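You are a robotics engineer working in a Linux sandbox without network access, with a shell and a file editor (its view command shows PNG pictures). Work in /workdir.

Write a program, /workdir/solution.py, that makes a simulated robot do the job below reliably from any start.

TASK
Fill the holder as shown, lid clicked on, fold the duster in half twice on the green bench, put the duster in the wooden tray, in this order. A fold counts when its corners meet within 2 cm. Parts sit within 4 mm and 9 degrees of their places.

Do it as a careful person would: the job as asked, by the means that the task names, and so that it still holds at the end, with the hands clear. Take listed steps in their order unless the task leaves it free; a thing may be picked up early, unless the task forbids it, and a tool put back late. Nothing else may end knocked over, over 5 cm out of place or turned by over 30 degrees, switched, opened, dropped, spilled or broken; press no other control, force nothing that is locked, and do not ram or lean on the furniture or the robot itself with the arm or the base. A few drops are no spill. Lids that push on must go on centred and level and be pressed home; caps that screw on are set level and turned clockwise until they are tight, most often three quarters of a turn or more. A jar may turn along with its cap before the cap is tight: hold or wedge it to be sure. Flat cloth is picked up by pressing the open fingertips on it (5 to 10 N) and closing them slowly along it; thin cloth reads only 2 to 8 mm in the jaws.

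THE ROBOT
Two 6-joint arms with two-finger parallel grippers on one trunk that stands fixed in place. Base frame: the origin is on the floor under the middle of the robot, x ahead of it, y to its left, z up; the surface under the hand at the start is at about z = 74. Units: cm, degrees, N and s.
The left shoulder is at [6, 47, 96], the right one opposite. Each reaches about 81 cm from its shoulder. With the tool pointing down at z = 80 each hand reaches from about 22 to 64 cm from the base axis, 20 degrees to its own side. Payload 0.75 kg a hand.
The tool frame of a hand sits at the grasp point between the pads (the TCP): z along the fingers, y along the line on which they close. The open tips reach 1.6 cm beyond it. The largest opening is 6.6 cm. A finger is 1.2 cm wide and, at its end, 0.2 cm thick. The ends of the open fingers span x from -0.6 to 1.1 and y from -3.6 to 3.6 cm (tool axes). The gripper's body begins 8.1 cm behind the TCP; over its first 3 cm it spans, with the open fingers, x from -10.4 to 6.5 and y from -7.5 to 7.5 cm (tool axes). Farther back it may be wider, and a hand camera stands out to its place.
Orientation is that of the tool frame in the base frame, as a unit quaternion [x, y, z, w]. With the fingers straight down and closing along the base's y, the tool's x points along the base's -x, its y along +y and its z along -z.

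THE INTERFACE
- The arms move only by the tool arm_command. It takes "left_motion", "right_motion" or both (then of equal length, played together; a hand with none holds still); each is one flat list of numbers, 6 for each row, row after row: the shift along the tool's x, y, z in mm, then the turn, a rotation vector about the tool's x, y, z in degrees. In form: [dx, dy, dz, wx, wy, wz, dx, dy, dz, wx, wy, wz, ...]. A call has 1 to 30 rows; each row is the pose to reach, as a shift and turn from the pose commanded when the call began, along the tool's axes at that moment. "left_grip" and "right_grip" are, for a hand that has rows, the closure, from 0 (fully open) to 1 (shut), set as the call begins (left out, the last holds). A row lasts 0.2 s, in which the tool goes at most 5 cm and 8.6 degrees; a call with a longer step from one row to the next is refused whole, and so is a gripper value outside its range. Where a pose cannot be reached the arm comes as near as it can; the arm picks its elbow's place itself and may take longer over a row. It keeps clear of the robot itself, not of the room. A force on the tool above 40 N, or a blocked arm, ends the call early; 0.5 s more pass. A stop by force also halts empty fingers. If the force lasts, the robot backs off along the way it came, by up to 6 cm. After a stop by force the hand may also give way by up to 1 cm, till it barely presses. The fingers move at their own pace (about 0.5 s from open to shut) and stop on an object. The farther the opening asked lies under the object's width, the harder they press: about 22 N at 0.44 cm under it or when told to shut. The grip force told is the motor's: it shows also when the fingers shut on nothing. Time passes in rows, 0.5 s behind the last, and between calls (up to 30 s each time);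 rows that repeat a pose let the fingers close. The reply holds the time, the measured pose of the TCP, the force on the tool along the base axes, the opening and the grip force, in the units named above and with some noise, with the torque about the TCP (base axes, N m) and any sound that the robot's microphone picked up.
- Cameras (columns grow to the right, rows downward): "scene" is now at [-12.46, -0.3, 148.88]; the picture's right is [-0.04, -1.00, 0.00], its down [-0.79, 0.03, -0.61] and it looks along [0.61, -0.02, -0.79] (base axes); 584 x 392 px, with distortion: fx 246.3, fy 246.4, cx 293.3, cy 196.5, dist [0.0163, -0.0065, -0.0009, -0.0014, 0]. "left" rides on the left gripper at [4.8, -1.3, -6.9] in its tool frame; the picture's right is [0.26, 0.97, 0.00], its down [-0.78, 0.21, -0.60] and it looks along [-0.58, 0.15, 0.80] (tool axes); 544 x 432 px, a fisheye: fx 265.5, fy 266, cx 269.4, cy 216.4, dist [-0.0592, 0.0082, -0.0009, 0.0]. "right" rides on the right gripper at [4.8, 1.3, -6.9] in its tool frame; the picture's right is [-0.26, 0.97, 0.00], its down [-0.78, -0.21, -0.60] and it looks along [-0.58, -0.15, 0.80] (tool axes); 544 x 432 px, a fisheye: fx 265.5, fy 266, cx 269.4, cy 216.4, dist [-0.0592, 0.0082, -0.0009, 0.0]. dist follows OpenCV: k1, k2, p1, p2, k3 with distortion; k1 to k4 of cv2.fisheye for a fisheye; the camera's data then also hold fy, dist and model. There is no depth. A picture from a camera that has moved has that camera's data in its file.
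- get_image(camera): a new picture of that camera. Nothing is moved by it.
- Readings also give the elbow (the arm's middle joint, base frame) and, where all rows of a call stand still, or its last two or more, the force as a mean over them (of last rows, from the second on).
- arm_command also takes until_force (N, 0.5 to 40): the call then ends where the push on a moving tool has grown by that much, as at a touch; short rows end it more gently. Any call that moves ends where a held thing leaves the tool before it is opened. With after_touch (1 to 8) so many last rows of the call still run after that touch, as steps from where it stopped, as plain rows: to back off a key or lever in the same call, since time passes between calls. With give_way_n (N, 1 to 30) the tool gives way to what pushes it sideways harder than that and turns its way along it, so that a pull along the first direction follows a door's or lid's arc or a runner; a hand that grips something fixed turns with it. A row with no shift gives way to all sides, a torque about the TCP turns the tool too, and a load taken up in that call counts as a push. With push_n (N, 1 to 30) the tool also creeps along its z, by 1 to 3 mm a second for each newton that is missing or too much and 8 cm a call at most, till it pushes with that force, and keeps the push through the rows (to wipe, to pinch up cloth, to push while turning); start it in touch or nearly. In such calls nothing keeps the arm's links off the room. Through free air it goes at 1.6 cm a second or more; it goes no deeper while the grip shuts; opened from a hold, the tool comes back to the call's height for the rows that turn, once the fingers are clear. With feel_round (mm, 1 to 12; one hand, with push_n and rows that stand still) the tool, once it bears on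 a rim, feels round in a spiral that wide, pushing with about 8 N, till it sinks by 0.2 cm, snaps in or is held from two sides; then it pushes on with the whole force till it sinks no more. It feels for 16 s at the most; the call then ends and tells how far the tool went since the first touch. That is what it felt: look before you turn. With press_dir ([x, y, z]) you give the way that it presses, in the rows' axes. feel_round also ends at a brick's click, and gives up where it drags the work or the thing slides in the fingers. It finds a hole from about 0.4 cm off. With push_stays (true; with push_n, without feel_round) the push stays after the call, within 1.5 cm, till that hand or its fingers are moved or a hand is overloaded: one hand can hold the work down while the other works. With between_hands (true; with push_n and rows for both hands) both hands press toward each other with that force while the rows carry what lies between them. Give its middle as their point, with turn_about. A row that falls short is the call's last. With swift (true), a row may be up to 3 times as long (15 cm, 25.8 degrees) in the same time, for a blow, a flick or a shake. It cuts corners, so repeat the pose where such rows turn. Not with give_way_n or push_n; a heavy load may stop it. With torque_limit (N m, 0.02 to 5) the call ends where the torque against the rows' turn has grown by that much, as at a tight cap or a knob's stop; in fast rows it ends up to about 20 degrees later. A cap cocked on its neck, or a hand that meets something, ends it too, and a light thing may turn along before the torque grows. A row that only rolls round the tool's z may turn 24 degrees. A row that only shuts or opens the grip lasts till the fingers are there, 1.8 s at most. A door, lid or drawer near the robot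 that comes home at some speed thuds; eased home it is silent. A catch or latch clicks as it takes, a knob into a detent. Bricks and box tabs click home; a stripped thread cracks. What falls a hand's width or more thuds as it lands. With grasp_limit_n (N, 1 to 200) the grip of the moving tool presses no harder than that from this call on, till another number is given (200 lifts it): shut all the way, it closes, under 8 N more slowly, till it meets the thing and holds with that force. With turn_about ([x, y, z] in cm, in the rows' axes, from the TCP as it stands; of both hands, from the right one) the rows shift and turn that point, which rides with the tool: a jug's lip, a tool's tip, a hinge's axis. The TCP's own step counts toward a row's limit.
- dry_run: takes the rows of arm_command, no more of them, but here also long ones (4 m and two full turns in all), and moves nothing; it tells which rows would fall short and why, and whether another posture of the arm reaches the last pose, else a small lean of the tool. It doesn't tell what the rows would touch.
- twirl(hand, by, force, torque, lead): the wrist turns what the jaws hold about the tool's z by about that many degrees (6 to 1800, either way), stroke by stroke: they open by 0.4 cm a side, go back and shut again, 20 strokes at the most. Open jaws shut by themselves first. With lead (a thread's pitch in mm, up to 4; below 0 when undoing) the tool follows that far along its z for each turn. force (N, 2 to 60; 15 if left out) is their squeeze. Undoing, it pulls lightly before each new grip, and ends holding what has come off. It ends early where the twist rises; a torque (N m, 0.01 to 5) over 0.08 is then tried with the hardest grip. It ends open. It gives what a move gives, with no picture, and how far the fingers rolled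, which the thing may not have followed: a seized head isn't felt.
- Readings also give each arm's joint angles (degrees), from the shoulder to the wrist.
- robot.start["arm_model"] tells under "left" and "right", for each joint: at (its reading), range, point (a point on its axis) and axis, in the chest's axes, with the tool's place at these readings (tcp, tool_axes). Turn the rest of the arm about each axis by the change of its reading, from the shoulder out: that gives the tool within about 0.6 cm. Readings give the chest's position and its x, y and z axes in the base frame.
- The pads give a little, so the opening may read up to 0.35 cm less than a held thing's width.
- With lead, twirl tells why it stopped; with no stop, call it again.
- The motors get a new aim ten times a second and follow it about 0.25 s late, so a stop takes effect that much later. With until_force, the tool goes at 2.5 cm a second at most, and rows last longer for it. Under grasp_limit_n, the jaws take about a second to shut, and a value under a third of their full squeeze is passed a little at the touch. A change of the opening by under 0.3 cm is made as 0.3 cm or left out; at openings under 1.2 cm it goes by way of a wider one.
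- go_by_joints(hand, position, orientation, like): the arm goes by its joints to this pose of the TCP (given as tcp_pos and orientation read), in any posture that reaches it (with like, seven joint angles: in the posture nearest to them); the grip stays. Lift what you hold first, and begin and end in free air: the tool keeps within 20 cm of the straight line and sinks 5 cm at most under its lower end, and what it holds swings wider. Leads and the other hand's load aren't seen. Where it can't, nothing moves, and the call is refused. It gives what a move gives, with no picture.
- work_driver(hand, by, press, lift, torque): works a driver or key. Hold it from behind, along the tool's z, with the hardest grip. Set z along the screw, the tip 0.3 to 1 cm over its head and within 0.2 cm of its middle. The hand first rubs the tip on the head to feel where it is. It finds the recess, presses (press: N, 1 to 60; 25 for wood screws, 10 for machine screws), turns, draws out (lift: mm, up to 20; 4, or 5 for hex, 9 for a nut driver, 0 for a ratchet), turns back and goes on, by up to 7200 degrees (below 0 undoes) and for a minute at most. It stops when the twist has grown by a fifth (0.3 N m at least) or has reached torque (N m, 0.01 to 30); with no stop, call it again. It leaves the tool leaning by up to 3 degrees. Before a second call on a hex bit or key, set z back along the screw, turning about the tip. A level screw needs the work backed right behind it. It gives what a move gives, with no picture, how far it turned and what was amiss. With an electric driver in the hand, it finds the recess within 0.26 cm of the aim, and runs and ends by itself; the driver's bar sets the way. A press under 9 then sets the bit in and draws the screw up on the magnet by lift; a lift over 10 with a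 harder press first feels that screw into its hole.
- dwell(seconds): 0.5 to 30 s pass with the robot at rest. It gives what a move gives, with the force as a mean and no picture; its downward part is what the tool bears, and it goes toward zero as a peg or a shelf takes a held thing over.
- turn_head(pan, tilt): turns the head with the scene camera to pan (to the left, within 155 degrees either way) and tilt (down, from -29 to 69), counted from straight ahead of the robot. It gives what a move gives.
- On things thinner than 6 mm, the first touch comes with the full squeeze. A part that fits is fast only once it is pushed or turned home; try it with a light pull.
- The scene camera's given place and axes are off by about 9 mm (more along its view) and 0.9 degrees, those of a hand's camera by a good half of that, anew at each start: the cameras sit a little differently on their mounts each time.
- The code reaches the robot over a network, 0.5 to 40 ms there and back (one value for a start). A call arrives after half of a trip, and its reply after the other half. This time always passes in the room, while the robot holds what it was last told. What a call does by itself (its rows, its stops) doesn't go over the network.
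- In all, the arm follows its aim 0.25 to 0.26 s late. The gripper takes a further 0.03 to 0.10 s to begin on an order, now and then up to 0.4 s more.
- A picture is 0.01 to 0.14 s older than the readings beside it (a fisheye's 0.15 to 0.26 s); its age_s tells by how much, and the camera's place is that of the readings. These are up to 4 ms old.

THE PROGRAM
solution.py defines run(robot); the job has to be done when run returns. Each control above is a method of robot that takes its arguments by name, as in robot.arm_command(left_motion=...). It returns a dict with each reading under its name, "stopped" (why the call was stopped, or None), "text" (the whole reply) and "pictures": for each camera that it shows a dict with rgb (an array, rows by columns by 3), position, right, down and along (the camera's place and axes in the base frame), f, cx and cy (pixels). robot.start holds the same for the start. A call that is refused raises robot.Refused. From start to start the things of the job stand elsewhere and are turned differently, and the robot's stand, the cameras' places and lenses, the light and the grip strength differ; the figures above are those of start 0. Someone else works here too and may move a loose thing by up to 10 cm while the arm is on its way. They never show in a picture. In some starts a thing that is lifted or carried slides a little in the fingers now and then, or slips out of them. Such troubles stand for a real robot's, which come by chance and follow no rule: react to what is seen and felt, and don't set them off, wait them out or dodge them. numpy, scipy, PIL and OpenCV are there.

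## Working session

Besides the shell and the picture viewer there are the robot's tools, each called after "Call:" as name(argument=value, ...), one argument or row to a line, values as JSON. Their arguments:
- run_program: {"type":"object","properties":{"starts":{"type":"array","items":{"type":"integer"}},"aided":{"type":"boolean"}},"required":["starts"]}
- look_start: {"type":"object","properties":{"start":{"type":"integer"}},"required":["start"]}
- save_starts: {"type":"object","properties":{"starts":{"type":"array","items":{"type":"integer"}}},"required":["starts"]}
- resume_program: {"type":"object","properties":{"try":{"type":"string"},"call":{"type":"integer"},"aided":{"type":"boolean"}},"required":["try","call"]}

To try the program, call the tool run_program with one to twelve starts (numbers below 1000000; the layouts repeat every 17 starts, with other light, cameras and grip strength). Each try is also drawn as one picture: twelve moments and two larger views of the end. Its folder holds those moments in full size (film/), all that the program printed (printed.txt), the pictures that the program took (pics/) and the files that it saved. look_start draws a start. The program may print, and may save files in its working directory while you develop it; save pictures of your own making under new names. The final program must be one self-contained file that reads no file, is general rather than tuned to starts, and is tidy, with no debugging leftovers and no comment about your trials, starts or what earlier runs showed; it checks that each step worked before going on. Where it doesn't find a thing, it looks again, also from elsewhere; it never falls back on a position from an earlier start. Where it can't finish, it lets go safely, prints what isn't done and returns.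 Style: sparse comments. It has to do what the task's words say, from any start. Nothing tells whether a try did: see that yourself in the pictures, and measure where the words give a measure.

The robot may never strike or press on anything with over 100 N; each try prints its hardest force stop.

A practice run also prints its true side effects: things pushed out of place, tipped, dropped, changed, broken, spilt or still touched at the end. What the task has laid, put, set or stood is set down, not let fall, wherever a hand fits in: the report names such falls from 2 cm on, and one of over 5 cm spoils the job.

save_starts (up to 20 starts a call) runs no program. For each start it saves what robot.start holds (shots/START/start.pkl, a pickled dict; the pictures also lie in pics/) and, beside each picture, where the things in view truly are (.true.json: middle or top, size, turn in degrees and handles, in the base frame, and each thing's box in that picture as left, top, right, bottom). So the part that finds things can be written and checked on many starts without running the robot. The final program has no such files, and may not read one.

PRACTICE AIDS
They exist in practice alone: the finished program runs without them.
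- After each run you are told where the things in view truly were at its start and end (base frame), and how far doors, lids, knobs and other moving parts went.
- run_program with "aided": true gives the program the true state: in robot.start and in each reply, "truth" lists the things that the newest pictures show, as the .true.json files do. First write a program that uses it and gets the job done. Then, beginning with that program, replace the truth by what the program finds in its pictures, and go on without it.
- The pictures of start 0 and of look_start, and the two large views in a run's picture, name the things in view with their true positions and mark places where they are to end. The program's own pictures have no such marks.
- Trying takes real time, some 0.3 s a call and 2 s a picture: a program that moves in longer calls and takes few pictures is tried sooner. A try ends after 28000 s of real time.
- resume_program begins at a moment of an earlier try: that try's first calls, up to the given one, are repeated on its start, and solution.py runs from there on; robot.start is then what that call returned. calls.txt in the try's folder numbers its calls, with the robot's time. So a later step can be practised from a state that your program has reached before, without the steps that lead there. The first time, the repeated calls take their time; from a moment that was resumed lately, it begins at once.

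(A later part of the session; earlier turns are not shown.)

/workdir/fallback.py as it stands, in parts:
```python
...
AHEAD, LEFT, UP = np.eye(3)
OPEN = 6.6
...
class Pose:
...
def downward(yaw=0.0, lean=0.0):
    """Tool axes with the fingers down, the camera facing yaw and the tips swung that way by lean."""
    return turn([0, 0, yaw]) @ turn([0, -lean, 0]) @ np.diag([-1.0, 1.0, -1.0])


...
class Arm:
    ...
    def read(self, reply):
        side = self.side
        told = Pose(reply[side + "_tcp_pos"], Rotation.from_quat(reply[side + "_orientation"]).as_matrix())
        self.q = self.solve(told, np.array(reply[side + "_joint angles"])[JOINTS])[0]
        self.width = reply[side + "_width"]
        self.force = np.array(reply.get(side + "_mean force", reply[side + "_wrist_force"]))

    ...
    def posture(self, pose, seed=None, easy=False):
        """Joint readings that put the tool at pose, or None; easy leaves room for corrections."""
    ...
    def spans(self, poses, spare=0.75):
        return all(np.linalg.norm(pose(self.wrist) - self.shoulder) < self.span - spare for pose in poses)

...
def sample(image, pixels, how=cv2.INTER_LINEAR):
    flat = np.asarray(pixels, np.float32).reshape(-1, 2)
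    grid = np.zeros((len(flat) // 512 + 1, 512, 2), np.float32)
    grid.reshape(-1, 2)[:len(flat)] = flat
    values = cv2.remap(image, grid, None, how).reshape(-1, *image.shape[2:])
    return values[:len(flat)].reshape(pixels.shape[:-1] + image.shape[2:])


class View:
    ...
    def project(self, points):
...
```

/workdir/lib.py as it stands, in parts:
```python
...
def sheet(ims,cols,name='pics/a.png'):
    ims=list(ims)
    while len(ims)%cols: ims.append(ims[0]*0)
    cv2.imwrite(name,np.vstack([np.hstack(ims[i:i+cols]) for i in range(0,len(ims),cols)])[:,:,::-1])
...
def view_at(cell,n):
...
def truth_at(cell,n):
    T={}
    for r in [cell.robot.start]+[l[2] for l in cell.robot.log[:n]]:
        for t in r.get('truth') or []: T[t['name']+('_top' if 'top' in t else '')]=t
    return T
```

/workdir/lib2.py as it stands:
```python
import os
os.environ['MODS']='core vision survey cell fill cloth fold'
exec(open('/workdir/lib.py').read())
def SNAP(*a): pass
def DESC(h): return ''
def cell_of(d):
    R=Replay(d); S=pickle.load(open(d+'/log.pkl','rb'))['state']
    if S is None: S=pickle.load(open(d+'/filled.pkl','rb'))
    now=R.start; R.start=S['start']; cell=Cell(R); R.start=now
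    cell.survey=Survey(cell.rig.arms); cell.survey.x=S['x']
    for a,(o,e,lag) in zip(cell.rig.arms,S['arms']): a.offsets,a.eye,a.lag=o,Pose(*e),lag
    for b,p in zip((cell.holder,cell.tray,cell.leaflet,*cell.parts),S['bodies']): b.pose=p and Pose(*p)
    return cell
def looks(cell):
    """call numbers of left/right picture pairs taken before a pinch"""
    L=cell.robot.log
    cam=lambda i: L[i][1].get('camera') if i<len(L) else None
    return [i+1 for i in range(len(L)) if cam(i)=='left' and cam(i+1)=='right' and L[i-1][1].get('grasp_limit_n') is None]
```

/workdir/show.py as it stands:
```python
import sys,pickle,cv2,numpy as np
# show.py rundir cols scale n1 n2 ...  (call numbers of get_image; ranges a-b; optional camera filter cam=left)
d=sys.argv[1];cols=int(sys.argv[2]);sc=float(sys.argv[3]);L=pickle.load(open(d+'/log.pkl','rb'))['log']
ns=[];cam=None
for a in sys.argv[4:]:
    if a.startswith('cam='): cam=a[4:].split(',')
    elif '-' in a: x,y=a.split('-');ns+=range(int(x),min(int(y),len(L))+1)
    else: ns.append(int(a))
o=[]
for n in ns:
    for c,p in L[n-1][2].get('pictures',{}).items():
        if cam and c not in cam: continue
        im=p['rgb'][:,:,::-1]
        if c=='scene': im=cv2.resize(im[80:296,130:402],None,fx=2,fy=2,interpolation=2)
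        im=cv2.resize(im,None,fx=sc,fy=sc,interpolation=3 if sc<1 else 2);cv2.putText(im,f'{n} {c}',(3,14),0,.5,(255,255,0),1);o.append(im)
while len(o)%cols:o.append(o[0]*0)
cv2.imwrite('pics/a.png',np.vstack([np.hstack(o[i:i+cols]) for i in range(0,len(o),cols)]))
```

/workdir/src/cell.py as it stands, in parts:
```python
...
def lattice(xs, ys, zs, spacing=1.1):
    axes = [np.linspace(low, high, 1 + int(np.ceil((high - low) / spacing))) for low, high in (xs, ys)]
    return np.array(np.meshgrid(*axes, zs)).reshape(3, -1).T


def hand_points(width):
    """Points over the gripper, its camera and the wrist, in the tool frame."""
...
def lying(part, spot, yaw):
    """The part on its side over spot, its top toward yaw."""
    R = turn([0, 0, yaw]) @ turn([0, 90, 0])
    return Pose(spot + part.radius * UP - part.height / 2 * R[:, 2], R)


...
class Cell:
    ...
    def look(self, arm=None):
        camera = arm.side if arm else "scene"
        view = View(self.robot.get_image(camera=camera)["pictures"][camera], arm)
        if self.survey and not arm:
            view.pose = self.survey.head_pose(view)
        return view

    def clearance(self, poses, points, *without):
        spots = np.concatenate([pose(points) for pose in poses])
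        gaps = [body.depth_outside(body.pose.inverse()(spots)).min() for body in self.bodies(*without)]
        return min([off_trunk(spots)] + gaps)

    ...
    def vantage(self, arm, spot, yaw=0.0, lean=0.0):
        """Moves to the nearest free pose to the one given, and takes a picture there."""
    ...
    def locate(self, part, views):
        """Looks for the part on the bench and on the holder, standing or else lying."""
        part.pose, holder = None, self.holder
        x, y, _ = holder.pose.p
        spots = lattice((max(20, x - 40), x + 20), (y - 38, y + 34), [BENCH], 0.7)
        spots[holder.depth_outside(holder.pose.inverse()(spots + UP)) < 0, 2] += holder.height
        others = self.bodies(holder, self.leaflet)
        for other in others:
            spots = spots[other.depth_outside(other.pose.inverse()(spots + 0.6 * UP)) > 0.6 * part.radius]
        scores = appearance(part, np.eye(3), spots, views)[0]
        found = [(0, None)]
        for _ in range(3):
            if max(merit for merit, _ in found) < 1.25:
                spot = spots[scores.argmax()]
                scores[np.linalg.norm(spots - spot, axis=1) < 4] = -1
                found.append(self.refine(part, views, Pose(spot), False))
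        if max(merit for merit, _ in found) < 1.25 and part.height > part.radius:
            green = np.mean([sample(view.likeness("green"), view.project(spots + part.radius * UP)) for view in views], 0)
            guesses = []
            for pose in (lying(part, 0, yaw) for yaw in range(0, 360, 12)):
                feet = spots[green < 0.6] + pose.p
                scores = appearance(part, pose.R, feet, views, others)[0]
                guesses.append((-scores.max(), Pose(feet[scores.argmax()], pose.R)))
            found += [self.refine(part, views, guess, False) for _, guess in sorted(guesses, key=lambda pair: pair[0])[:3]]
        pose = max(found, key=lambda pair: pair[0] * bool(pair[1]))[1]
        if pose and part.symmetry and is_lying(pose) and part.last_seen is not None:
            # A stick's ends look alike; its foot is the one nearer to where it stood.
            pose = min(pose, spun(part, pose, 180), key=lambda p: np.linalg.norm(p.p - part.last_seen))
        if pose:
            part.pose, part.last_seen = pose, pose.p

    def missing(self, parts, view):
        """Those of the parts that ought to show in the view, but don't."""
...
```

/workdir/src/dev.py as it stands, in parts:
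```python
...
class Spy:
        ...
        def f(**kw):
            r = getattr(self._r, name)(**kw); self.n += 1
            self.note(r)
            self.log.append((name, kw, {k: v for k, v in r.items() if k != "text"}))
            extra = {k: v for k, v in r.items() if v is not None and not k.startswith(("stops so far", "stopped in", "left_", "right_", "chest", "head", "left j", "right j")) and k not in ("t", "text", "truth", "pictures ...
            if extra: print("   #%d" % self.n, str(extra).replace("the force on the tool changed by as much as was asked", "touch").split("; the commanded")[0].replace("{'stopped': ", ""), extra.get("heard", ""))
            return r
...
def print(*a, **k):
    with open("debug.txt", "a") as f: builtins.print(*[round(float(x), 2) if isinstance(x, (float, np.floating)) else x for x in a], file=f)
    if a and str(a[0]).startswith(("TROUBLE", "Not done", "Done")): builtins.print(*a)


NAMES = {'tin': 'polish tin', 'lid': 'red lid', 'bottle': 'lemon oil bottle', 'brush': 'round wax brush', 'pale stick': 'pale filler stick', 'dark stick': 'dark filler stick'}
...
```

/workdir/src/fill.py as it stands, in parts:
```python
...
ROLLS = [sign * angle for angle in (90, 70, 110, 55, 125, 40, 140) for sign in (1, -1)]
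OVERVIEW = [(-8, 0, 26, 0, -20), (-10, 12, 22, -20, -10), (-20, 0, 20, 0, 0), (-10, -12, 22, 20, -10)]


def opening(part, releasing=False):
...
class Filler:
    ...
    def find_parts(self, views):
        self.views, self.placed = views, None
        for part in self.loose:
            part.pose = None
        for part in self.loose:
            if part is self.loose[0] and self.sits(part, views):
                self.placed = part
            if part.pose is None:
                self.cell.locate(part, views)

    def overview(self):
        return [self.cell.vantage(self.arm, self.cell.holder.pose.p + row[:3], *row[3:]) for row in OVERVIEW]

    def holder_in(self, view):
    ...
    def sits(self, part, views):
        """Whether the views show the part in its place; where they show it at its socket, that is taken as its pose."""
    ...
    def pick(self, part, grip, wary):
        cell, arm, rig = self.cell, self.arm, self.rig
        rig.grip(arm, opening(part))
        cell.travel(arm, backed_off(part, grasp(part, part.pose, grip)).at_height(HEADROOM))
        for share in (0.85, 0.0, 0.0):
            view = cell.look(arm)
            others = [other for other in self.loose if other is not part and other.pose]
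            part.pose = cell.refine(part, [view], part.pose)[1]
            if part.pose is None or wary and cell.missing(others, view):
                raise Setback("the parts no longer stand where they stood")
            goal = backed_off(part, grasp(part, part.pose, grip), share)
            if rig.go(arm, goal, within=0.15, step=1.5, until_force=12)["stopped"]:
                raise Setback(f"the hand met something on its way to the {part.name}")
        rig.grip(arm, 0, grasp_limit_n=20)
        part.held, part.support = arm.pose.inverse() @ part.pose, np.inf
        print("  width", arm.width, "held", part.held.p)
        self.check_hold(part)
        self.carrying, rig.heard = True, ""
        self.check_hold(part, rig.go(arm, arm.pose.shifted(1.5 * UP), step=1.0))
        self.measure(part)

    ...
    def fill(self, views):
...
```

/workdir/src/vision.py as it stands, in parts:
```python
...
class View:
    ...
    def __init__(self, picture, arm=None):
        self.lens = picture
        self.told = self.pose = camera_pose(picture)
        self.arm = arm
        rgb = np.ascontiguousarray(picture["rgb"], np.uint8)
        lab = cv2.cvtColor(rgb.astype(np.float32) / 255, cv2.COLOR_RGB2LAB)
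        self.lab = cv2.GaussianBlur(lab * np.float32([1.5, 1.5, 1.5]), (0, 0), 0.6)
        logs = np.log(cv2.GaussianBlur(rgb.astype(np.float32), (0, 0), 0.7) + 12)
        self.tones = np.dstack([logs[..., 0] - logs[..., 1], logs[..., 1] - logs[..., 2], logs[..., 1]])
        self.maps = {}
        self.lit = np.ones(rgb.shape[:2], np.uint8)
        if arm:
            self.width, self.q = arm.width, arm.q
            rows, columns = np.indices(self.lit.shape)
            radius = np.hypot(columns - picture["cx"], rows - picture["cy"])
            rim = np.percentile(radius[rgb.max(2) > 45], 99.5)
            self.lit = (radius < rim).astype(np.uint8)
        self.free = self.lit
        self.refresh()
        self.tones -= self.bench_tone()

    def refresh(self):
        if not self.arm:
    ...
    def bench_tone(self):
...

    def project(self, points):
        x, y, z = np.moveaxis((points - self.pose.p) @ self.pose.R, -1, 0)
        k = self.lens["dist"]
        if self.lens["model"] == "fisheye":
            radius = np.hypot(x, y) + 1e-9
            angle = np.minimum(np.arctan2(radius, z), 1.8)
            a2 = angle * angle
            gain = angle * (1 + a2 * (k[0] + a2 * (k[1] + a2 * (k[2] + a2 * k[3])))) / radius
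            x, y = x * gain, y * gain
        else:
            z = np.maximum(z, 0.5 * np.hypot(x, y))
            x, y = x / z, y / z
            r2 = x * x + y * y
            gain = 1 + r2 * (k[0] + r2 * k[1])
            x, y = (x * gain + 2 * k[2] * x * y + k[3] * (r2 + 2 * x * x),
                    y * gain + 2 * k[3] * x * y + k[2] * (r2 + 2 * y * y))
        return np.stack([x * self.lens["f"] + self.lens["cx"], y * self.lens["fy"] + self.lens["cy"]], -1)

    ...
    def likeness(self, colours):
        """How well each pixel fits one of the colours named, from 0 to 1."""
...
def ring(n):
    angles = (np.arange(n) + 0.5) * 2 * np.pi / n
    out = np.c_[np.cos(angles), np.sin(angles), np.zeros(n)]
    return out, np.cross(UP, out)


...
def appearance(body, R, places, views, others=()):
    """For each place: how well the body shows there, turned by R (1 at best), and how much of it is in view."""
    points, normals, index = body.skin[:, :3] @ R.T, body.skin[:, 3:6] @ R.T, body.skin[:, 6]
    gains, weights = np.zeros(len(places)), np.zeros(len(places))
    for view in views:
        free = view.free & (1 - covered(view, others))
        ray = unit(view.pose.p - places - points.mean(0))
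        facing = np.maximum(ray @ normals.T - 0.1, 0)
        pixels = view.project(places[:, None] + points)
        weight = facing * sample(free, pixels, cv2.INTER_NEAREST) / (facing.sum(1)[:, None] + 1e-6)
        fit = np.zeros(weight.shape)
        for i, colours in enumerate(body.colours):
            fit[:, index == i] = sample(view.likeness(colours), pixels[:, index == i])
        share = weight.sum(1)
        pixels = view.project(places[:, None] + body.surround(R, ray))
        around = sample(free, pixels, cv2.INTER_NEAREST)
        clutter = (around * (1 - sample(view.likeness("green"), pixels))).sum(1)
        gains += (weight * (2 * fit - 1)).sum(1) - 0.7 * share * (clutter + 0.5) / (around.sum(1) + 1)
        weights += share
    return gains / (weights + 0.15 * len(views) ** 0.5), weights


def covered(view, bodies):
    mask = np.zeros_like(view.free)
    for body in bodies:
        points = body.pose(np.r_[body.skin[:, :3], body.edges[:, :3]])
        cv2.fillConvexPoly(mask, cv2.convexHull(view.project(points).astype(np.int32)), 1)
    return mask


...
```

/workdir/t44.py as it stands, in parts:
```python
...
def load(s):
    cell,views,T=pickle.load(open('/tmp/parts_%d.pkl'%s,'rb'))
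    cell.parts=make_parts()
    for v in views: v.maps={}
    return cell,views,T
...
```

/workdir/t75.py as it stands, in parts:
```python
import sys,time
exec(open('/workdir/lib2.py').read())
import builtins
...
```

View /workdir/pics/a.png

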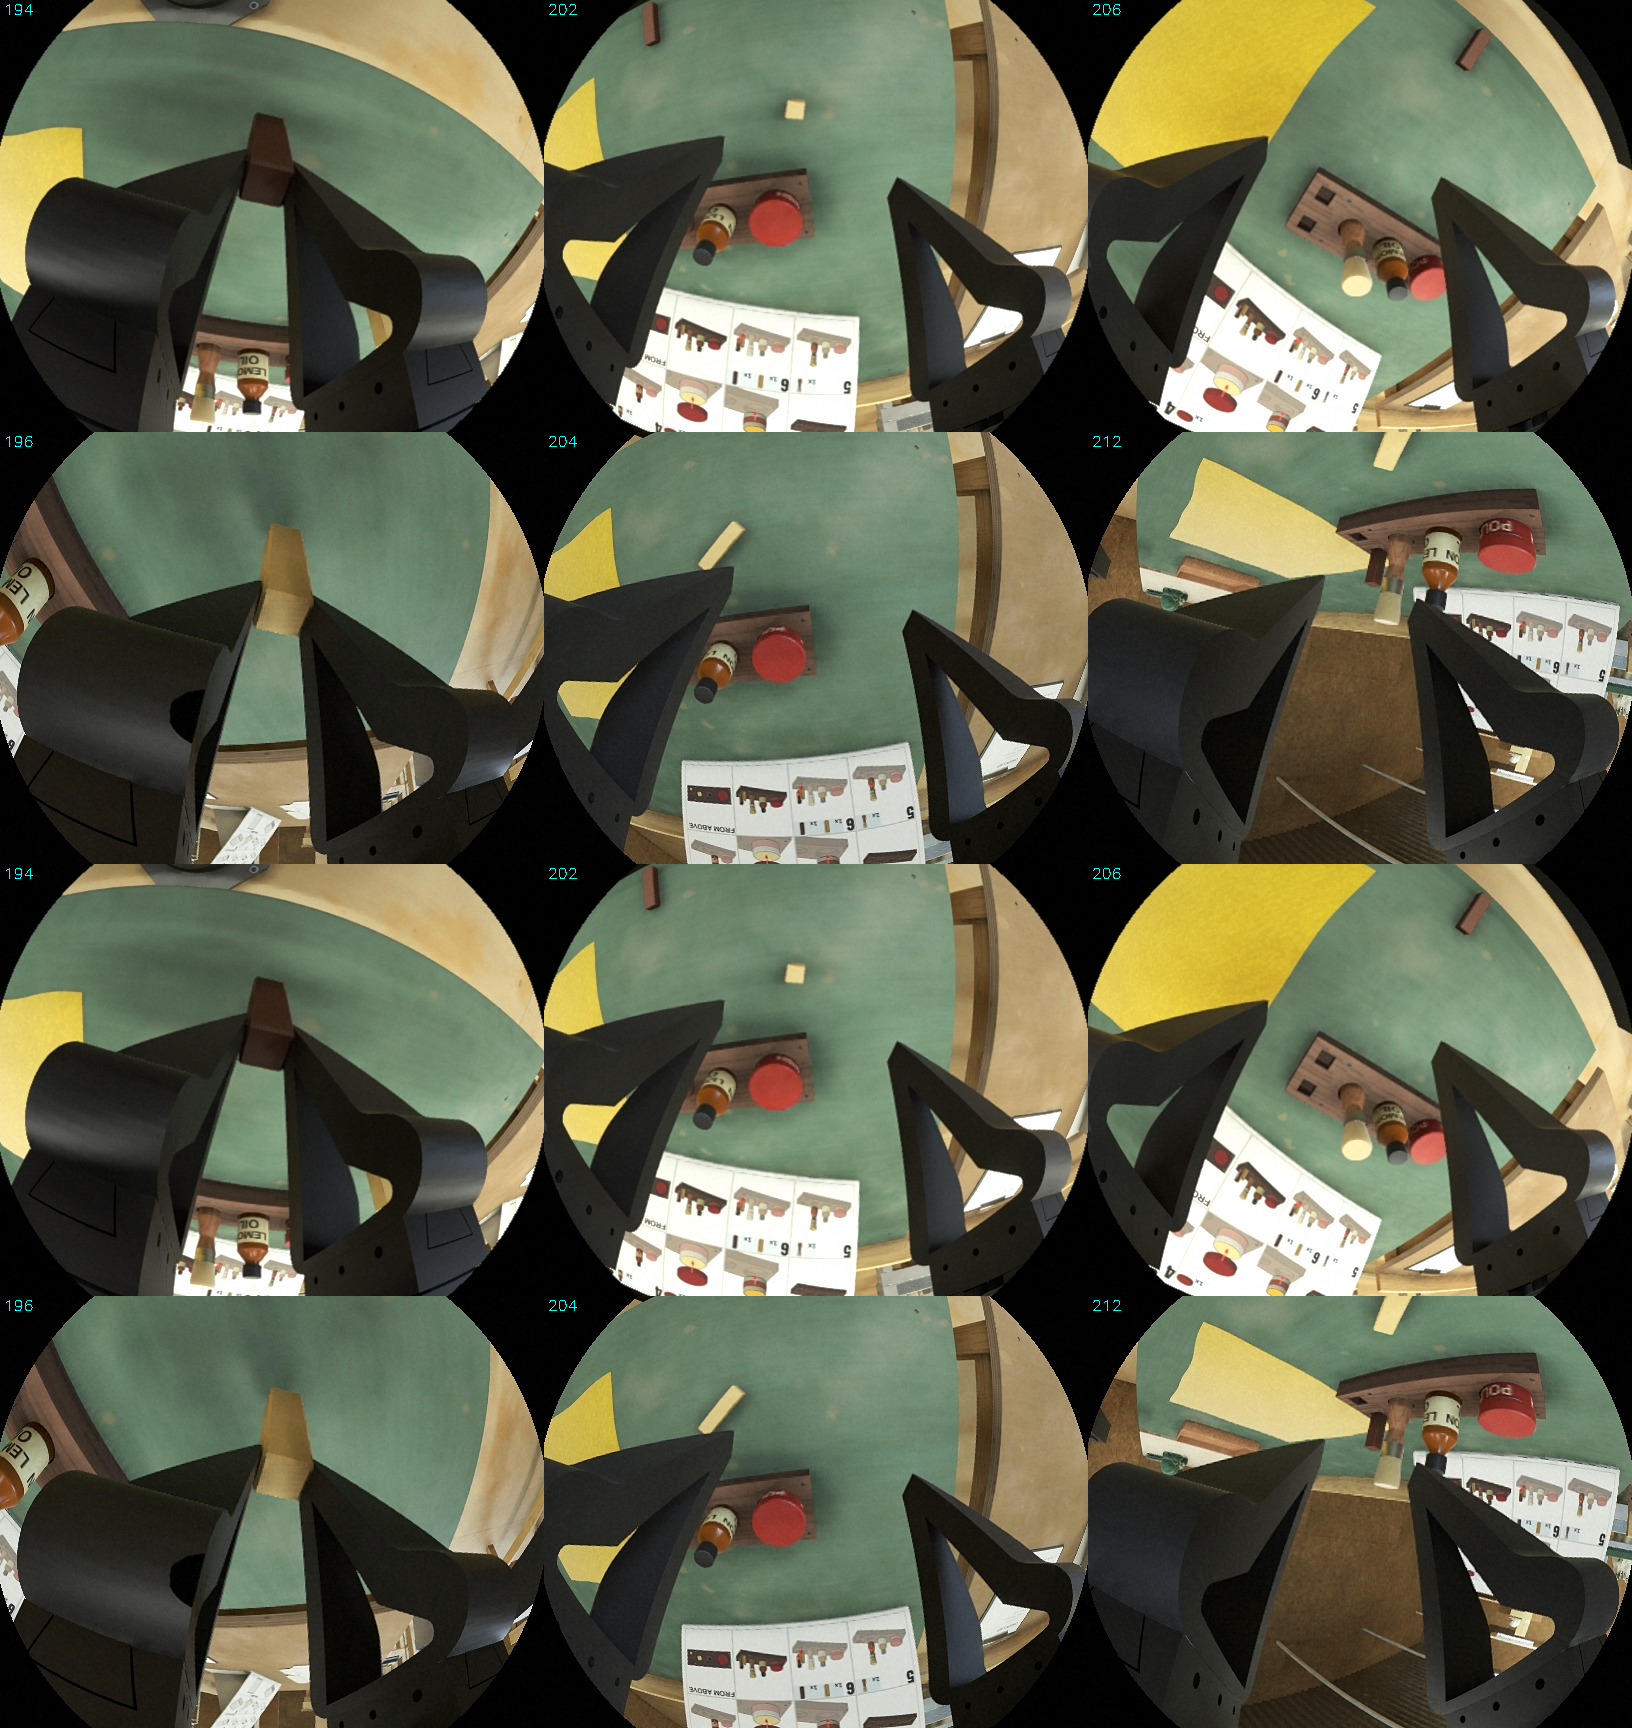

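```bash
cd /workdir; python show.py runs/126_start3 4 0.7 137-145; cp pics/a.png pics/b.png; python show.py runs/126_start12 4 0.7 141-149; python -c "
import cv2,numpy as np
cv2.imwrite('pics/a.png',np.vstack([cv2.imread('pics/b.png'),cv2.imread('pics/a.png')]))"; cut -c1-170 runs/126_start9/debug.txt | grep -v "off \|refine [tlbp]" | sed -n '/^dark stick/,$p' | head -90
```

```text
dark stick # 63
  plan 5.4 0 3.59 2.04 46.48 90.0
  refine dark stick 0.85 1.0 72 [47.68 43.25 74.09] -47.11
  refine dark stick 0.85 1.0 72 [47.66 43.28 74.12] -47.57
  refine dark stick 0.84 1.0 72 [47.65 43.31 74.09] -47.72
  width 1.52 held [0.3  0.08 6.71]
    refit 0.62 1.0 49
  measure 0.62 held [ 0.36 -0.05  6.7 ] [-0.67  1.26] #75 true [-9.5 21.4  1.4] tilt 1
  DROP at [57.13 21.5  85.07]
   #77 {'heard': 'thud'} thud
  SETBACK the dark stick is not held as it should be # 78 0.0
  seated dark stick 0.17 -0.3 [ 0.21 -0.36 -0.03] [ 0.86 -1.1 ] #89 true [-0.2  1.7  0.1] tilt 90
  refine dark stick 0.49 0.37 95 [51.93 20.09 76.37] -0.04
  refine dark stick 0.42 0.2 230 [51.33 38.6  76.35] 0.31
  refine dark stick 0.42 0.25 287 [51.16 33.94 76.4 ] -0.25
  refine dark stick 0.51 0.44 270 [51.69 36.64 77.43] [ 0.02 -1.   -0.02]
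  refine dark stick 0.52 0.45 270 [51.81 30.45 77.31] [-0.02  1.    0.02]
  refine dark stick 0.49 0.43 147 [51.96 18.95 77.16] [-0.01  1.    0.02]
dark stick # 89
  plan 5.4 -22 4.3 0.65 -86.92 90.0
  plan 5.4 0 3.59 5.8 -0.0 90.0
  staging [30.   18.98 74.  ] [0. 0. 1.]
  refine dark stick 0.55 0.51 37 [52.02 29.64 77.38] [0.03 1.   0.02]
  refine dark stick -0.19 0.43 72 [52.07 30.42 77.2 ] [0.05 1.   0.02]
  SETBACK the parts no longer stand where they stood # 97 3.28
  seated dark stick 0.17 -0.21 [-0.05 -0.43 -0.04] [-0.15 -1.73] #109 true [-0.2  1.7  0.1] tilt 90
  refine dark stick 0.49 0.44 94 [52.36 20.08 76.4 ] 0.05
  refine dark stick 0.42 0.24 229 [51.12 38.72 76.36] -0.1
  refine dark stick 0.41 0.23 288 [51.24 34.09 76.23] -0.9
  refine dark stick 0.49 0.5 151 [51.97 19.3  77.02] [-0.  1. -0.]
  refine dark stick 0.52 0.42 268 [51.93 30.6  77.01] [-0.02  1.    0.02]
  refine dark stick 0.52 0.41 269 [51.84 36.79 77.11] [ 0.02 -1.   -0.02]
dark stick # 109
  plan 5.4 -90 2.9 0.53 90.06 180.0
  plan 3.1 -90 2.9 0.54 90.06 180.0
  plan 0.8 -90 2.9 0.54 90.06 180.0
  plan 5.4 -90 2.9 0.53 90.06 180.0
  plan 3.1 -90 2.9 0.54 90.06 180.0
  plan 0.8 -90 2.9 0.54 90.06 180.0
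  plan 5.4 -90 2.9 0.53 90.06 180.0
  plan 3.1 -90 2.9 0.54 90.06 180.0
  plan 0.8 -90 2.9 0.54 90.06 180.0
  plan 5.4 90 2.1 0.53 -89.94 -0.0
  plan 3.1 90 2.81 0.54 -89.94 -0.0
  plan 0.8 90 2.9 0.54 -89.94 -0.0
  plan 0.8 -90 2.9 0.54 90.06 180.0
  plan 5.4 -60 -0.08 0.65 -2.13 90.0
  staging [35.1  18.87 74.8 ] [-1.    0.04  0.  ]
  refine dark stick 0.61 0.32 72 [52.08 25.5  77.01] [ 0. -1. -0.]
  SETBACK the parts no longer stand where they stood # 112 3.3
  seated dark stick 0.1 -0.22 [-0.09 -0.15 -0.  ] [-0.11 -0.21] #123 true [-0.2  1.7  0.1] tilt 90
  refine dark stick 0.5 0.42 74 [52.01 20.02 76.39] -0.13
  refine dark stick 0.41 0.27 227 [51.17 38.68 76.27] -0.26
  refine dark stick 0.41 0.24 288 [51.27 34.08 76.16] -1.59
  refine dark stick 0.52 0.36 255 [51.87 37.41 77.01] [ 0.03 -1.   -0.04]
  refine dark stick 0.51 0.32 249 [50.57 41.05 77.49] [ 1.   -0.    0.01]
  refine dark stick 0.52 0.38 254 [52.04 31.21 76.79] [-0.03  1.    0.04]
dark stick # 123
  plan 5.4 0 3.59 5.01 -0.13 90.0
  refine dark stick 0.57 0.43 72 [52.02 20.37 76.4 ] -1.55
  refine dark stick 0.57 0.54 72 [52.13 20.37 76.39] -0.92
  refine dark stick 0.68 0.49 72 [52.06 20.4  76.36] -2.11
  width 0.0 held [0.33 0.03 6.6 ]
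  SETBACK the dark stick is not held as it should be # 135 0.0
  seated dark stick 0.15 -0.3 [ 0.15 -0.3  -0.02] [ 0.59 -0.79] #146 true [-0.2  1.7  0.1] tilt 90
  refine dark stick 0.53 0.35 102 [53.22 20.04 76.38] 0.85
  refine dark stick 0.41 0.25 226 [51.07 38.78 76.33] -13.43
  refine dark stick 0.4 0.21 288 [51.47 34.16 76.38] -1.57
  refine dark stick 0.52 0.55 147 [50.84 41.71 75.8 ] [ 1.    0.02 -0.02]
  refine dark stick 0.5 0.56 148 [57.03 41.8  75.69] [-1.   -0.01  0.02]
  refine dark stick 0.51 0.32 247 [51.41 35.64 77.52] [-0.01  1.   -0.  ]
dark stick # 146
  SETBACK there is no room for the hand at the dark stick # 146 6.56
  seated dark stick 0.12 -0.21 [ 0.11 -0.44 -0.04] [ 0.35 -1.86] #157 true [-0.2  1.7  0.1] tilt 90
  refine dark stick 0.5 0.37 93 [52.03 20.03 76.39] -0.31
  refine dark stick 0.4 0.25 232 [51.17 38.64 76.3 ] -0.76
  refine dark stick 0.41 0.23 288 [51.25 34.03 76.21] -0.12
  refine dark stick 0.51 0.45 265 [51.83 35.93 77.03] [ 0.02 -1.   -0.01]
  refine dark stick 0.51 0.43 264 [51.98 29.68 76.97] [-0.02  1.    0.01]
  refine dark stick 0.48 0.38 99 [49.62 19.94 77.47] [1.   0.05 0.02]
dark stick # 157
  plan 0.8 -110 2.33 0.28 92.09 -0.0
  plan 0.8 -110 2.33 0.28 92.09 -0.0
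  plan 0.8 -110 2.33 0.28 92.09 -0.0
  plan 0.8 110 2.34 0.28 -87.91 -180.0
  plan 5.4 -60 -0.09 0.65 -2.13 90.0
  staging [35.1  18.87 74.8 ] [-1.    0.04  0.  ]
  refine dark stick 0.63 0.4 72 [51.99 35.85 77.04] [ 0.   -1.   -0.01]
  refine dark stick 0.68 0.4 72 [51.93 35.84 77.04] [ 0.   -1.   -0.01]
  refine dark stick 0.66 0.46 72 [52.01 35.82 77.17] [ 0.   -1.   -0.01]
```

View /workdir/pics/a.png

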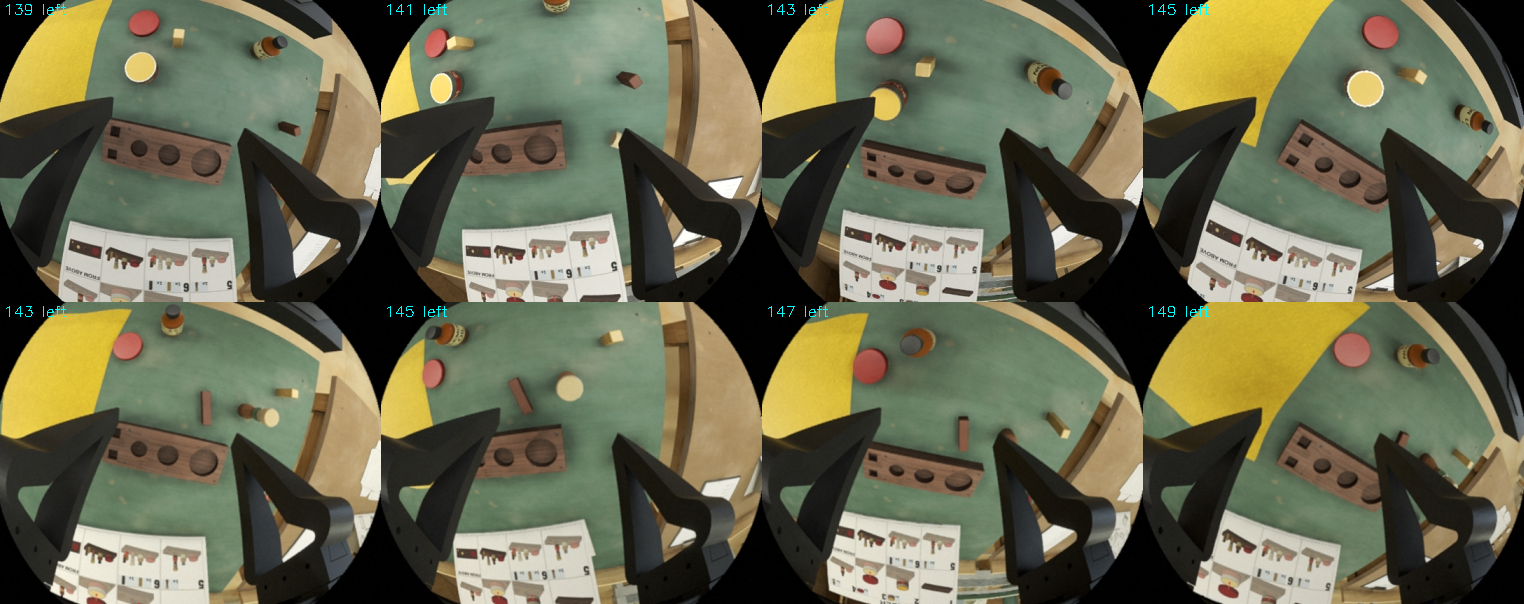

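```bash
cd /workdir; cat > t78.py <<'E'
import glob,pickle,numpy as np,os
for d in sorted(glob.glob('runs/*')):
    p=d+'/debug.txt'
    if not os.path.exists(p): continue
    T=open(p).read().splitlines()
    for i,l in enumerate(T):
        if 'left the tool' in l or ('thud' in l and 'DROP' not in T[i-1]):
            n=int(l.split('#')[1].split()[0]) if '#' in l else None
            try:
                L=pickle.load(open(d+'/log.pkl','rb'))['log']
                r=L[n-1][2]; k=n-2
                while 'left_tcp_pos' not in L[k][2]: k-=1
                g=n-1
                while g>0 and L[g][1].get('left_grip')!=1.0: g-=1
                print(d,n,l[6:70],'| at',r['left_tcp_pos'],'from',L[k][2]['left_tcp_pos'],'grip at',L[g][2]['left_tcp_pos'],'dt %.1f'%(r['t']-L[g][2]['t']),'w',L[g][2]['left_width'])
            except Exception as e: print(d,n,l[:80])
E
python t78.py | cut -c1-230 | tail -50
```

```text
runs/013_start0 220 0 {'stopped': 'stopped in row 16 (left hand): the held thing lef | at [48.4, 21.43, 89.08] from [29.53, 27.22, 79.8] grip at [29.53, 27.22, 79.8] dt 4.4 w 1.51
runs/016_start0 154 4 'stopped in row 6 (left hand): the held thing left the tool  | at [40.0, 22.38, 83.59] from [29.12, 27.11, 82.35] grip at [29.24, 27.18, 80.85] dt 3.5 w 1.51
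runs/017_start0 153 3 'stopped in row 14 (left hand): the held thing left the tool  | at [54.34, 20.74, 84.47] from [29.24, 27.15, 82.42] grip at [29.3, 27.21, 80.83] dt 5.6 w 1.51
runs/023_start14 23  'stopped in row 4 (right hand): the held thing left the tool  | at [46.57, 11.81, 79.1] from [46.87, 11.57, 75.59] grip at [46.84, 11.58, 75.61] dt 18.4 w 0.32
runs/036_start14 17    #17 'stopped in row 2 (right hand): the held thing left the tool 
runs/044_start13 53  'stopped in row 9 (left hand): the held thing left the tool thu | at [49.7, 38.73, 91.63] from [45.22, 33.52, 79.5] grip at [45.22, 33.4, 78.25] dt 5.5 w 5.08
runs/049_start9 86  'stopped in row 4 (left hand): the held thing left the tool  | at [29.64, -6.02, 77.47] from [29.74, -6.37, 76.36] grip at [29.74, -6.37, 76.36] dt 1.7 w 0.0
runs/053_start14 23  'stopped in row 4 (left hand): the held thing left the tool  | at [30.86, -3.23, 79.9] from [30.96, -3.17, 75.83] grip at [30.96, -3.17, 75.83] dt 1.2 w 0.0
runs/055_start34 195 5 'stopped in row 6 (left hand): the held thing left the tool  | at [37.99, 22.96, 83.56] from [29.3, 27.09, 82.34] grip at [29.22, 27.25, 80.79] dt 4.6 w 1.51
runs/055_start35 197 7 'stopped in row 10 (left hand): the held thing left the tool  | at [53.33, 22.95, 86.54] from [43.58, 31.39, 82.06] grip at [43.53, 31.43, 80.7] dt 5.9 w 1.51
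runs/055_start44 82  'stopped in row 11 (left hand): the held thing left the tool  | at [50.74, 28.25, 82.34] from [32.7, 31.46, 77.61] grip at [32.74, 31.49, 76.03] dt 4.6 w 5.59
runs/071_start14 16  'stopped in row 3 (right hand): the held thing left the tool  | at [29.33, 52.49, 101.66] from [29.33, 52.49, 101.66] grip at [29.35, 52.46, 101.7] dt 18.1 w 3.33
runs/092_start41 53  'stopped in row 4 (left hand): the held thing left the tool  | at [28.76, -3.7, 75.77] from [28.94, -4.05, 75.57] grip at [28.94, -4.05, 75.57] dt 1.8 w 0.0
runs/100_start12 52  'stopped in row 5 (right hand): the held thing left the tool  | at [29.44, -2.71, 77.73] from [29.76, -2.87, 75.74] grip at [29.76, -2.87, 75.74] dt 1.8 w 0.19
runs/100_start12 87  'stopped in row 3 (left hand): the held thing left the tool  | at [29.35, -2.56, 77.91] from [29.69, -2.43, 75.72] grip at [29.69, -2.43, 75.72] dt 1.1 w 0.16
runs/100_start13 49  'stopped in row 4 (left hand): the held thing left the tool  | at [29.24, -1.13, 78.52] from [29.48, -1.32, 76.18] grip at [29.48, -1.32, 76.18] dt 1.2 w 0.56
runs/110_start35 65  'stopped in row 1 (right hand): the held thing left the tool  | at [29.69, 52.07, 101.86] from [29.7, 52.07, 101.86] grip at [29.71, 52.06, 101.91] dt 96.3 w 3.28
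runs/121_start36 87  'stopped in row 5 (right hand): the held thing left the tool  | at [31.08, -5.18, 78.8] from [31.08, -5.59, 76.06] grip at [31.08, -5.59, 76.06] dt 1.8 w 0.21
runs/121_start8 72  'stopped in row 3 (right hand): the held thing left the tool  | at [30.3, -4.67, 78.57] from [30.21, -4.62, 75.8] grip at [30.21, -4.62, 75.8] dt 1.3 w 0.2
runs/126_start9 243 3 'stopped in row 3 (left hand): the held thing left the tool  | at [56.55, 41.31, 82.12] from [56.77, 41.36, 78.1] grip at [56.81, 41.38, 78.05] dt 2.6 w 1.17
```

```bash
cd /workdir; python show.py runs/126_start9 4 0.8 81-89; python - <<'E'
import pickle
L=pickle.load(open('runs/126_start9/log.pkl','rb'))['log']
for n in range(81,90):
    for t in L[n-1][2].get('truth') or []:
        if 'dark' in t['name']: print(n,t)
E
```

```text
81 {'name': 'dark filler stick', 'centre': [56.9, 23.3, 77.2], 'size': [1.6, 1.6, 6.2], 'yaw': -113.0, 'tilt': 90, 'foot_top_z': [76.4, 78.0]}
82 {'name': 'dark filler stick', 'centre': [56.9, 23.3, 77.2], 'size': [1.6, 1.6, 6.2], 'yaw': -113.0, 'tilt': 90, 'foot_top_z': [76.4, 78.0]}
83 {'name': 'dark filler stick', 'centre': [56.9, 23.3, 77.2], 'size': [1.6, 1.6, 6.2], 'yaw': -113.0, 'tilt': 90, 'foot_top_z': [76.4, 78.0]}
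84 {'name': 'dark filler stick', 'centre': [56.9, 23.3, 77.2], 'size': [1.6, 1.6, 6.2], 'yaw': -113.0, 'tilt': 90, 'foot_top_z': [76.4, 78.0]}
85 {'name': 'dark filler stick', 'centre': [56.9, 23.3, 77.2], 'size': [1.6, 1.6, 6.2], 'yaw': -113.0, 'tilt': 90, 'foot_top_z': [76.4, 78.0]}
86 {'name': 'dark filler stick', 'centre': [56.9, 23.3, 77.2], 'size': [1.6, 1.6, 6.2], 'yaw': -113.0, 'tilt': 90, 'foot_top_z': [76.4, 78.0]}
87 {'name': 'dark filler stick', 'centre': [56.9, 23.3, 77.2], 'size': [1.6, 1.6, 6.2], 'yaw': -113.0, 'tilt': 90, 'foot_top_z': [76.4, 78.0]}
88 {'name': 'dark filler stick', 'centre': [56.9, 23.3, 77.2], 'size': [1.6, 1.6, 6.2], 'yaw': -113.0, 'tilt': 90, 'foot_top_z': [76.4, 78.0]}
89 {'name': 'dark filler stick', 'centre': [56.9, 23.3, 77.2], 'size': [1.6, 1.6, 6.2], 'yaw': -113.0, 'tilt': 90, 'foot_top_z': [76.4, 78.0]}
```

View /workdir/pics/a.png

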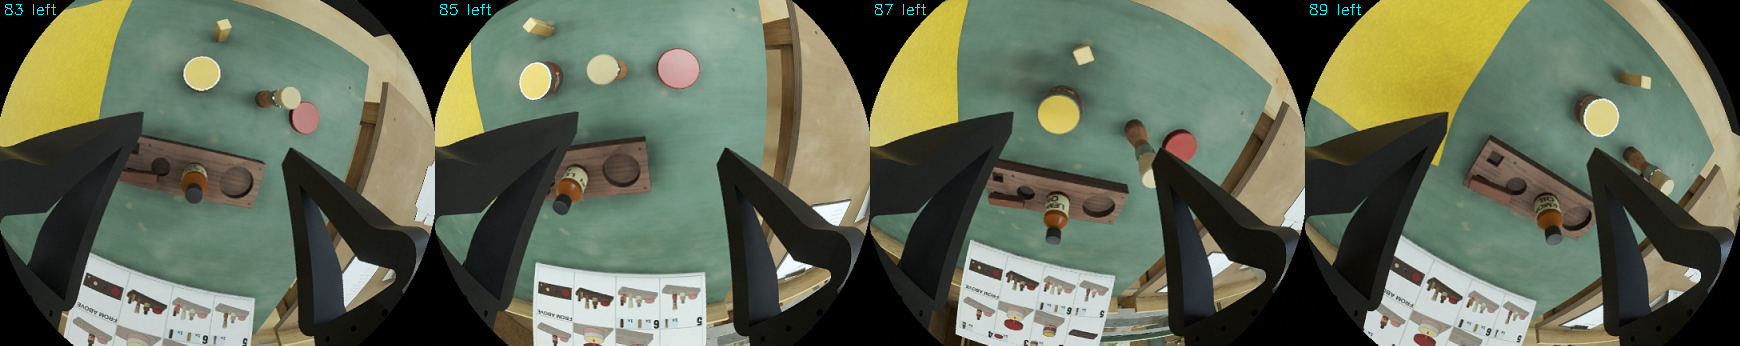

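```bash
cd /workdir; cat > t79.py <<'E'
exec(open('/workdir/lib2.py').read())
cell=cell_of('runs/126_start9'); v=view_at(cell,83); arm=cell.rig.left; H=cell.holder.pose.p; print(H,cell.leaflet.pose.p,arm.shoulder)
for p in cell.parts: p.pose=None
S=lattice((22,70),(H[1]-36,H[1]+34),[75.],2.); S=S[np.linalg.norm((S-arm.shoulder)[:,:2],axis=1)<66]
def cov(row):
    pose=Pose(H+row[:3],downward(*row[3:]))
    if not(arm.spans([pose],3) and arm.posture(pose,easy=True) is not None and cell.clearance([pose],hand_points(OPEN))>2.5): return None
    v.pose=pose@arm.eye
    er=cv2.erode(v.free,np.ones((25,25),np.uint8))
    return (sample(er,v.project(S),cv2.INTER_NEAREST)>0)*np.clip((45-np.linalg.norm(S-v.pose.p,axis=1))/12,0,1)
def show(C):
    ys=np.unique(S[:,1])[::-1]
    for x in np.unique(S[:,0])[::-2]:
        print('%3.0f'%x,''.join((lambda m:'%d'%min(9,round(C[m][0])) if m.any() else ' ')((S[:,0]==x)&(S[:,1]==y)) for y in ys))
C=0
for r in OVERVIEW:
    c=cov(r); print(r,c is not None)
    if c is None:
        v.pose=Pose(H+r[:3],downward(*r[3:]))@arm.eye; c=(sample(cv2.erode(v.free,np.ones((25,25),np.uint8)),v.project(S),cv2.INTER_NEAREST)>0)*np.clip((45-np.linalg.norm(S-v.pose.p,axis=1))/12,0,1)
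    C=C+c
show(C)
rows=[(x,y,z,yaw,lean) for x in (-20,-14,-8,-2) for y in range(-24,29,6) for z in (18,22) for yaw in (-60,-30,0,30,60) for lean in (-10,0,15)]
cs={r:c for r in rows for c in [cov(r)] if c is not None}
for k in range(5):
    r=max(cs,key=lambda r:(1-0.35**(C+cs[r])).sum()); C=C+cs[r]; print(r,(C<1).mean(),(C<2).mean())
    if k==3: show(C)
E
python t79.py
```

```text
[55.08 31.15 74.  ] [87.81 36.04 74.  ] [ 6.   46.99 96.  ]
(-8, 0, 26, 0, -20) True
(-10, 12, 22, -20, -10) True
(-20, 0, 20, 0, 0) True
(-10, -12, 22, 20, -10) True
 70   0000000011111111                  
 66 00000001111111122222211             
 62 000000011122222222222221100         
 58 000000001122333333322221100000      
 54 11100000112233344333321110000001    
 50 1111111111123333333331111101111111  
 46 111111111112333222333111222221111111
 42 111211122222233334444333223322222111
 38 111222223333344444444443333322221000
 34 111222223333334444444443333211100000
 30 111111111222223444444333321100000000
 26 000111111122222222221110000000000000
 22 000001111111221011111100000000000000
(-20, -18, 18, 0, -10) 0.236318407960199 0.5771144278606966
(-8, 18, 18, 30, -10) 0.13805970149253732 0.4614427860696517
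(-2, 18, 22, 30, 15) 0.06965174129353234 0.35074626865671643
(-14, -24, 22, 60, -10) 0.05223880597014925 0.24253731343283583
 70   1112220012222222                  
 66 11222223222222233322221             
 62 222222233233333345443331111         
 58 222222223233444545544432211111      
 54 33322222333334455455433332111111    
 50 2333333333234444445553333323222222  
 46 222233332223444333545333444443222222
 42 222433333333344334555455445543333222
 38 333443334445544444555565555543332122
 34 222333334444444555555554455433322222
 30 222222222322334455555444443322222222
 26 111222222222233333332221222222222222
 22 111111111112222122222222222111111111
(-8, 6, 18, 30, -10) 0.03233830845771144 0.17288557213930347
```

```bash
cd /workdir; cp src/vision.py src/vision_126.py; cp src/fill.py src/fill_126.py; cp src/cell.py src/cell_126.py; python - <<'E'
import re
def sub(f,a,b):
    s=open(f).read(); assert s.count(a)==1,(f,a,s.count(a)); open(f,'w').write(s.replace(a,b))
sub('src/vision.py','''        self.tones -= self.bench_tone()
''','''        self.tones -= self.bench_tone()
        self.ground, self.murky = self.likeness("green"), 0
''')
sub('src/vision.py','''    def project(self, points):
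''','''    def discount(self, holder):
        """Lets the holder's top count as bare ground, and leaves its dark sides and sockets out of the reckoning."""
        edges = holder.edges[:, :3]
        top = silhouette(self, holder.pose(edges))
        for x, y, r in holder.sockets.values():
            top &= 1 - silhouette(self, holder.pose((r + 0.3) * ring(16)[0] + (x, y, holder.height)))
        if (top & self.free).sum() > 200:
            unlike = (self.tones - np.median(self.tones[top & self.free > 0], 0)) / np.float32([0.12, 0.12, 0.35])
            self.ground = np.where(top, np.exp(-(unlike ** 2).sum(2)), self.likeness("green"))
            self.murky = silhouette(self, holder.pose(np.r_[edges, edges * (1.05, 1.02, 0)])) & (1 - top)

    def project(self, points):
''')
sub('src/vision.py','''        free = view.free & (1 - covered(view, others))
''','''        free = view.free & (1 - covered(view, others)) & (1 - view.murky)
''')
sub('src/vision.py','''            fit[:, index == i] = sample(view.likeness(colours), pixels[:, index == i])
''','''            fit[:, index == i] = sample(view.likeness(colours) * (1 - view.ground), pixels[:, index == i])
''')
sub('src/vision.py','''(1 - sample(view.likeness("green"), pixels))).sum(1)''','''(1 - sample(view.ground, pixels))).sum(1)''')
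sub('src/vision.py','''def covered(view, bodies):
    mask = np.zeros_like(view.free)
    for body in bodies:
        points = body.pose(np.r_[body.skin[:, :3], body.edges[:, :3]])
        cv2.fillConvexPoly(mask, cv2.convexHull(view.project(points).astype(np.int32)), 1)
    return mask
''','''def silhouette(view, points):
    return cv2.fillConvexPoly(np.zeros_like(view.free), cv2.convexHull(view.project(points).astype(np.int32)), 1)


def covered(view, bodies):
    mask = np.zeros_like(view.free)
    for body in bodies:
        mask |= silhouette(view, body.pose(np.r_[body.skin[:, :3], body.edges[:, :3]]))
    return mask
''')
sub('src/cell.py','''        """Looks for the part on the bench and on the holder, standing or else lying."""''','''        """Looks for the part on the bench and on the holder, standing or else lying, and tells whether it is sure."""''')
sub('src/cell.py','''        pose = max(found, key=lambda pair: pair[0] * bool(pair[1]))[1]
''','''        merit, pose = max(found, key=lambda pair: pair[0] * bool(pair[1]))
''')
sub('src/cell.py','''            part.pose, part.last_seen = pose, pose.p
''','''            part.pose, part.last_seen = pose, pose.p
        return bool(pose) and merit > 1.1
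''')
sub('src/cell.py','''            green = np.mean([sample(view.likeness("green"), view.project(spots + part.radius * UP)) for view in views], 0)
''','''            bare = np.mean([sample(view.ground * view.free, view.project(spots + part.radius * UP)) for view in views], 0)
''')
sub('src/cell.py','spots[green < 0.6]','spots[bare < 0.5]')
sub('src/fill.py','''(-10, -12, 22, 20, -10)]
''','''(-10, -12, 22, 20, -10)]
FURTHER_OUT = [(-20, -18, 18, 0, -10), (-14, -24, 22, 60, -10), (-8, 18, 18, 30, -10), (-2, 18, 22, 30, 15)]
''')
sub('src/fill.py','''        self.views, self.placed = views, None
        for part in self.loose:
            part.pose = None
        for part in self.loose:
            if part is self.loose[0] and self.sits(part, views):
                self.placed = part
            if part.pose is None:
                self.cell.locate(part, views)

    def overview(self):
        return [self.cell.vantage(self.arm, self.cell.holder.pose.p + row[:3], *row[3:]) for row in OVERVIEW]
''','''        """Finds the loose parts in the views, and in more from further out if one is in doubt."""
        for stations in ([], FURTHER_OUT):
            self.views, self.placed, sure = views + self.overview(stations), None, True
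            for view in self.views:
                view.discount(self.cell.holder)
            for part in self.loose:
                part.pose = None
            for part in self.loose:
                if part is self.loose[0] and self.sits(part, self.views):
                    self.placed = part
                if part.pose is None:
                    sure &= self.cell.locate(part, self.views)
            if sure:
                return

    def overview(self, stations=OVERVIEW):
        return [self.cell.vantage(self.arm, self.cell.holder.pose.p + row[:3], *row[3:]) for row in stations]
''')
sub('src/fill.py','''            view = cell.look(arm)
            others =''','''            view = cell.look(arm)
            view.discount(cell.holder)
            others =''')
E
cat > t80.py <<'E'
import sys,time
exec(open('/workdir/lib2.py').read())
import builtins
def DEV(*a): return ''
d=sys.argv[1]; ns=[int(a) for a in sys.argv[2].split(',')]; names=sys.argv[3:]
cell=cell_of(d); f=Filler(cell); T=truth_at(cell,ns[-1])
views=[view_at(cell,n) for n in ns]
for p in cell.parts:
    t=T[NAMES[p.name]]
    p.pose=None if p.name in names else Pose(np.array(t['centre'])-p.height/2*UP)
    if p.name in names: builtins.print(t)
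f.loose=[p for p in cell.parts if p.name in names] or list(cell.parts)
f.overview=lambda s:[] if not s else sys.exit('WIDE')
t=time.time(); f.find_parts(views); builtins.print(time.time()-t,[(p.name,p.pose and p.pose(p.height/2*UP)) for p in f.loose])
sheet([np.dstack([(v.ground*255).astype(np.uint8),v.lens['rgb'][...,1],(np.zeros_like(v.free)+v.murky)*255]) for v in views],4)
E
python t80.py runs/126_start9 83,85,87,89 "dark stick"
```

```text
{'name': 'dark filler stick', 'centre': [56.9, 23.3, 77.2], 'size': [1.6, 1.6, 6.2], 'yaw': -113.0, 'tilt': 90, 'foot_top_z': [76.4, 78.0]}
  seated dark stick 0.1693548387096774 -0.7575989998902701 [ 0.21 -0.36 -0.03] [ 0.86 -1.1 ] 
  refine dark stick 0.1433909790763317 0.19665271966527198 239 [28.2  64.32 73.92] -29.89604262664861
  refine dark stick 0.19920494734585983 0.38333333333333336 60 [74.46 65.79 74.  ] -14.98278240152394
  refine dark stick 0.09763582019729039 0.18354430379746836 158 [23.42 37.36 74.05] 0.00946400448926715
  refine dark stick 0.2438437379120113 0.14942528735632185 87 [25.17 26.53 74.84] [-0.81  0.58  0.  ]
  refine dark stick 0.2652212862743015 0.3291139240506329 79 [23.63 25.46 75.  ] [-0.01  1.   -0.01]
  refine dark stick 0.25811724746918957 0.1388888888888889 72 [24.62 26.72 75.32] [-0.98  0.21 -0.03]WIDE
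```

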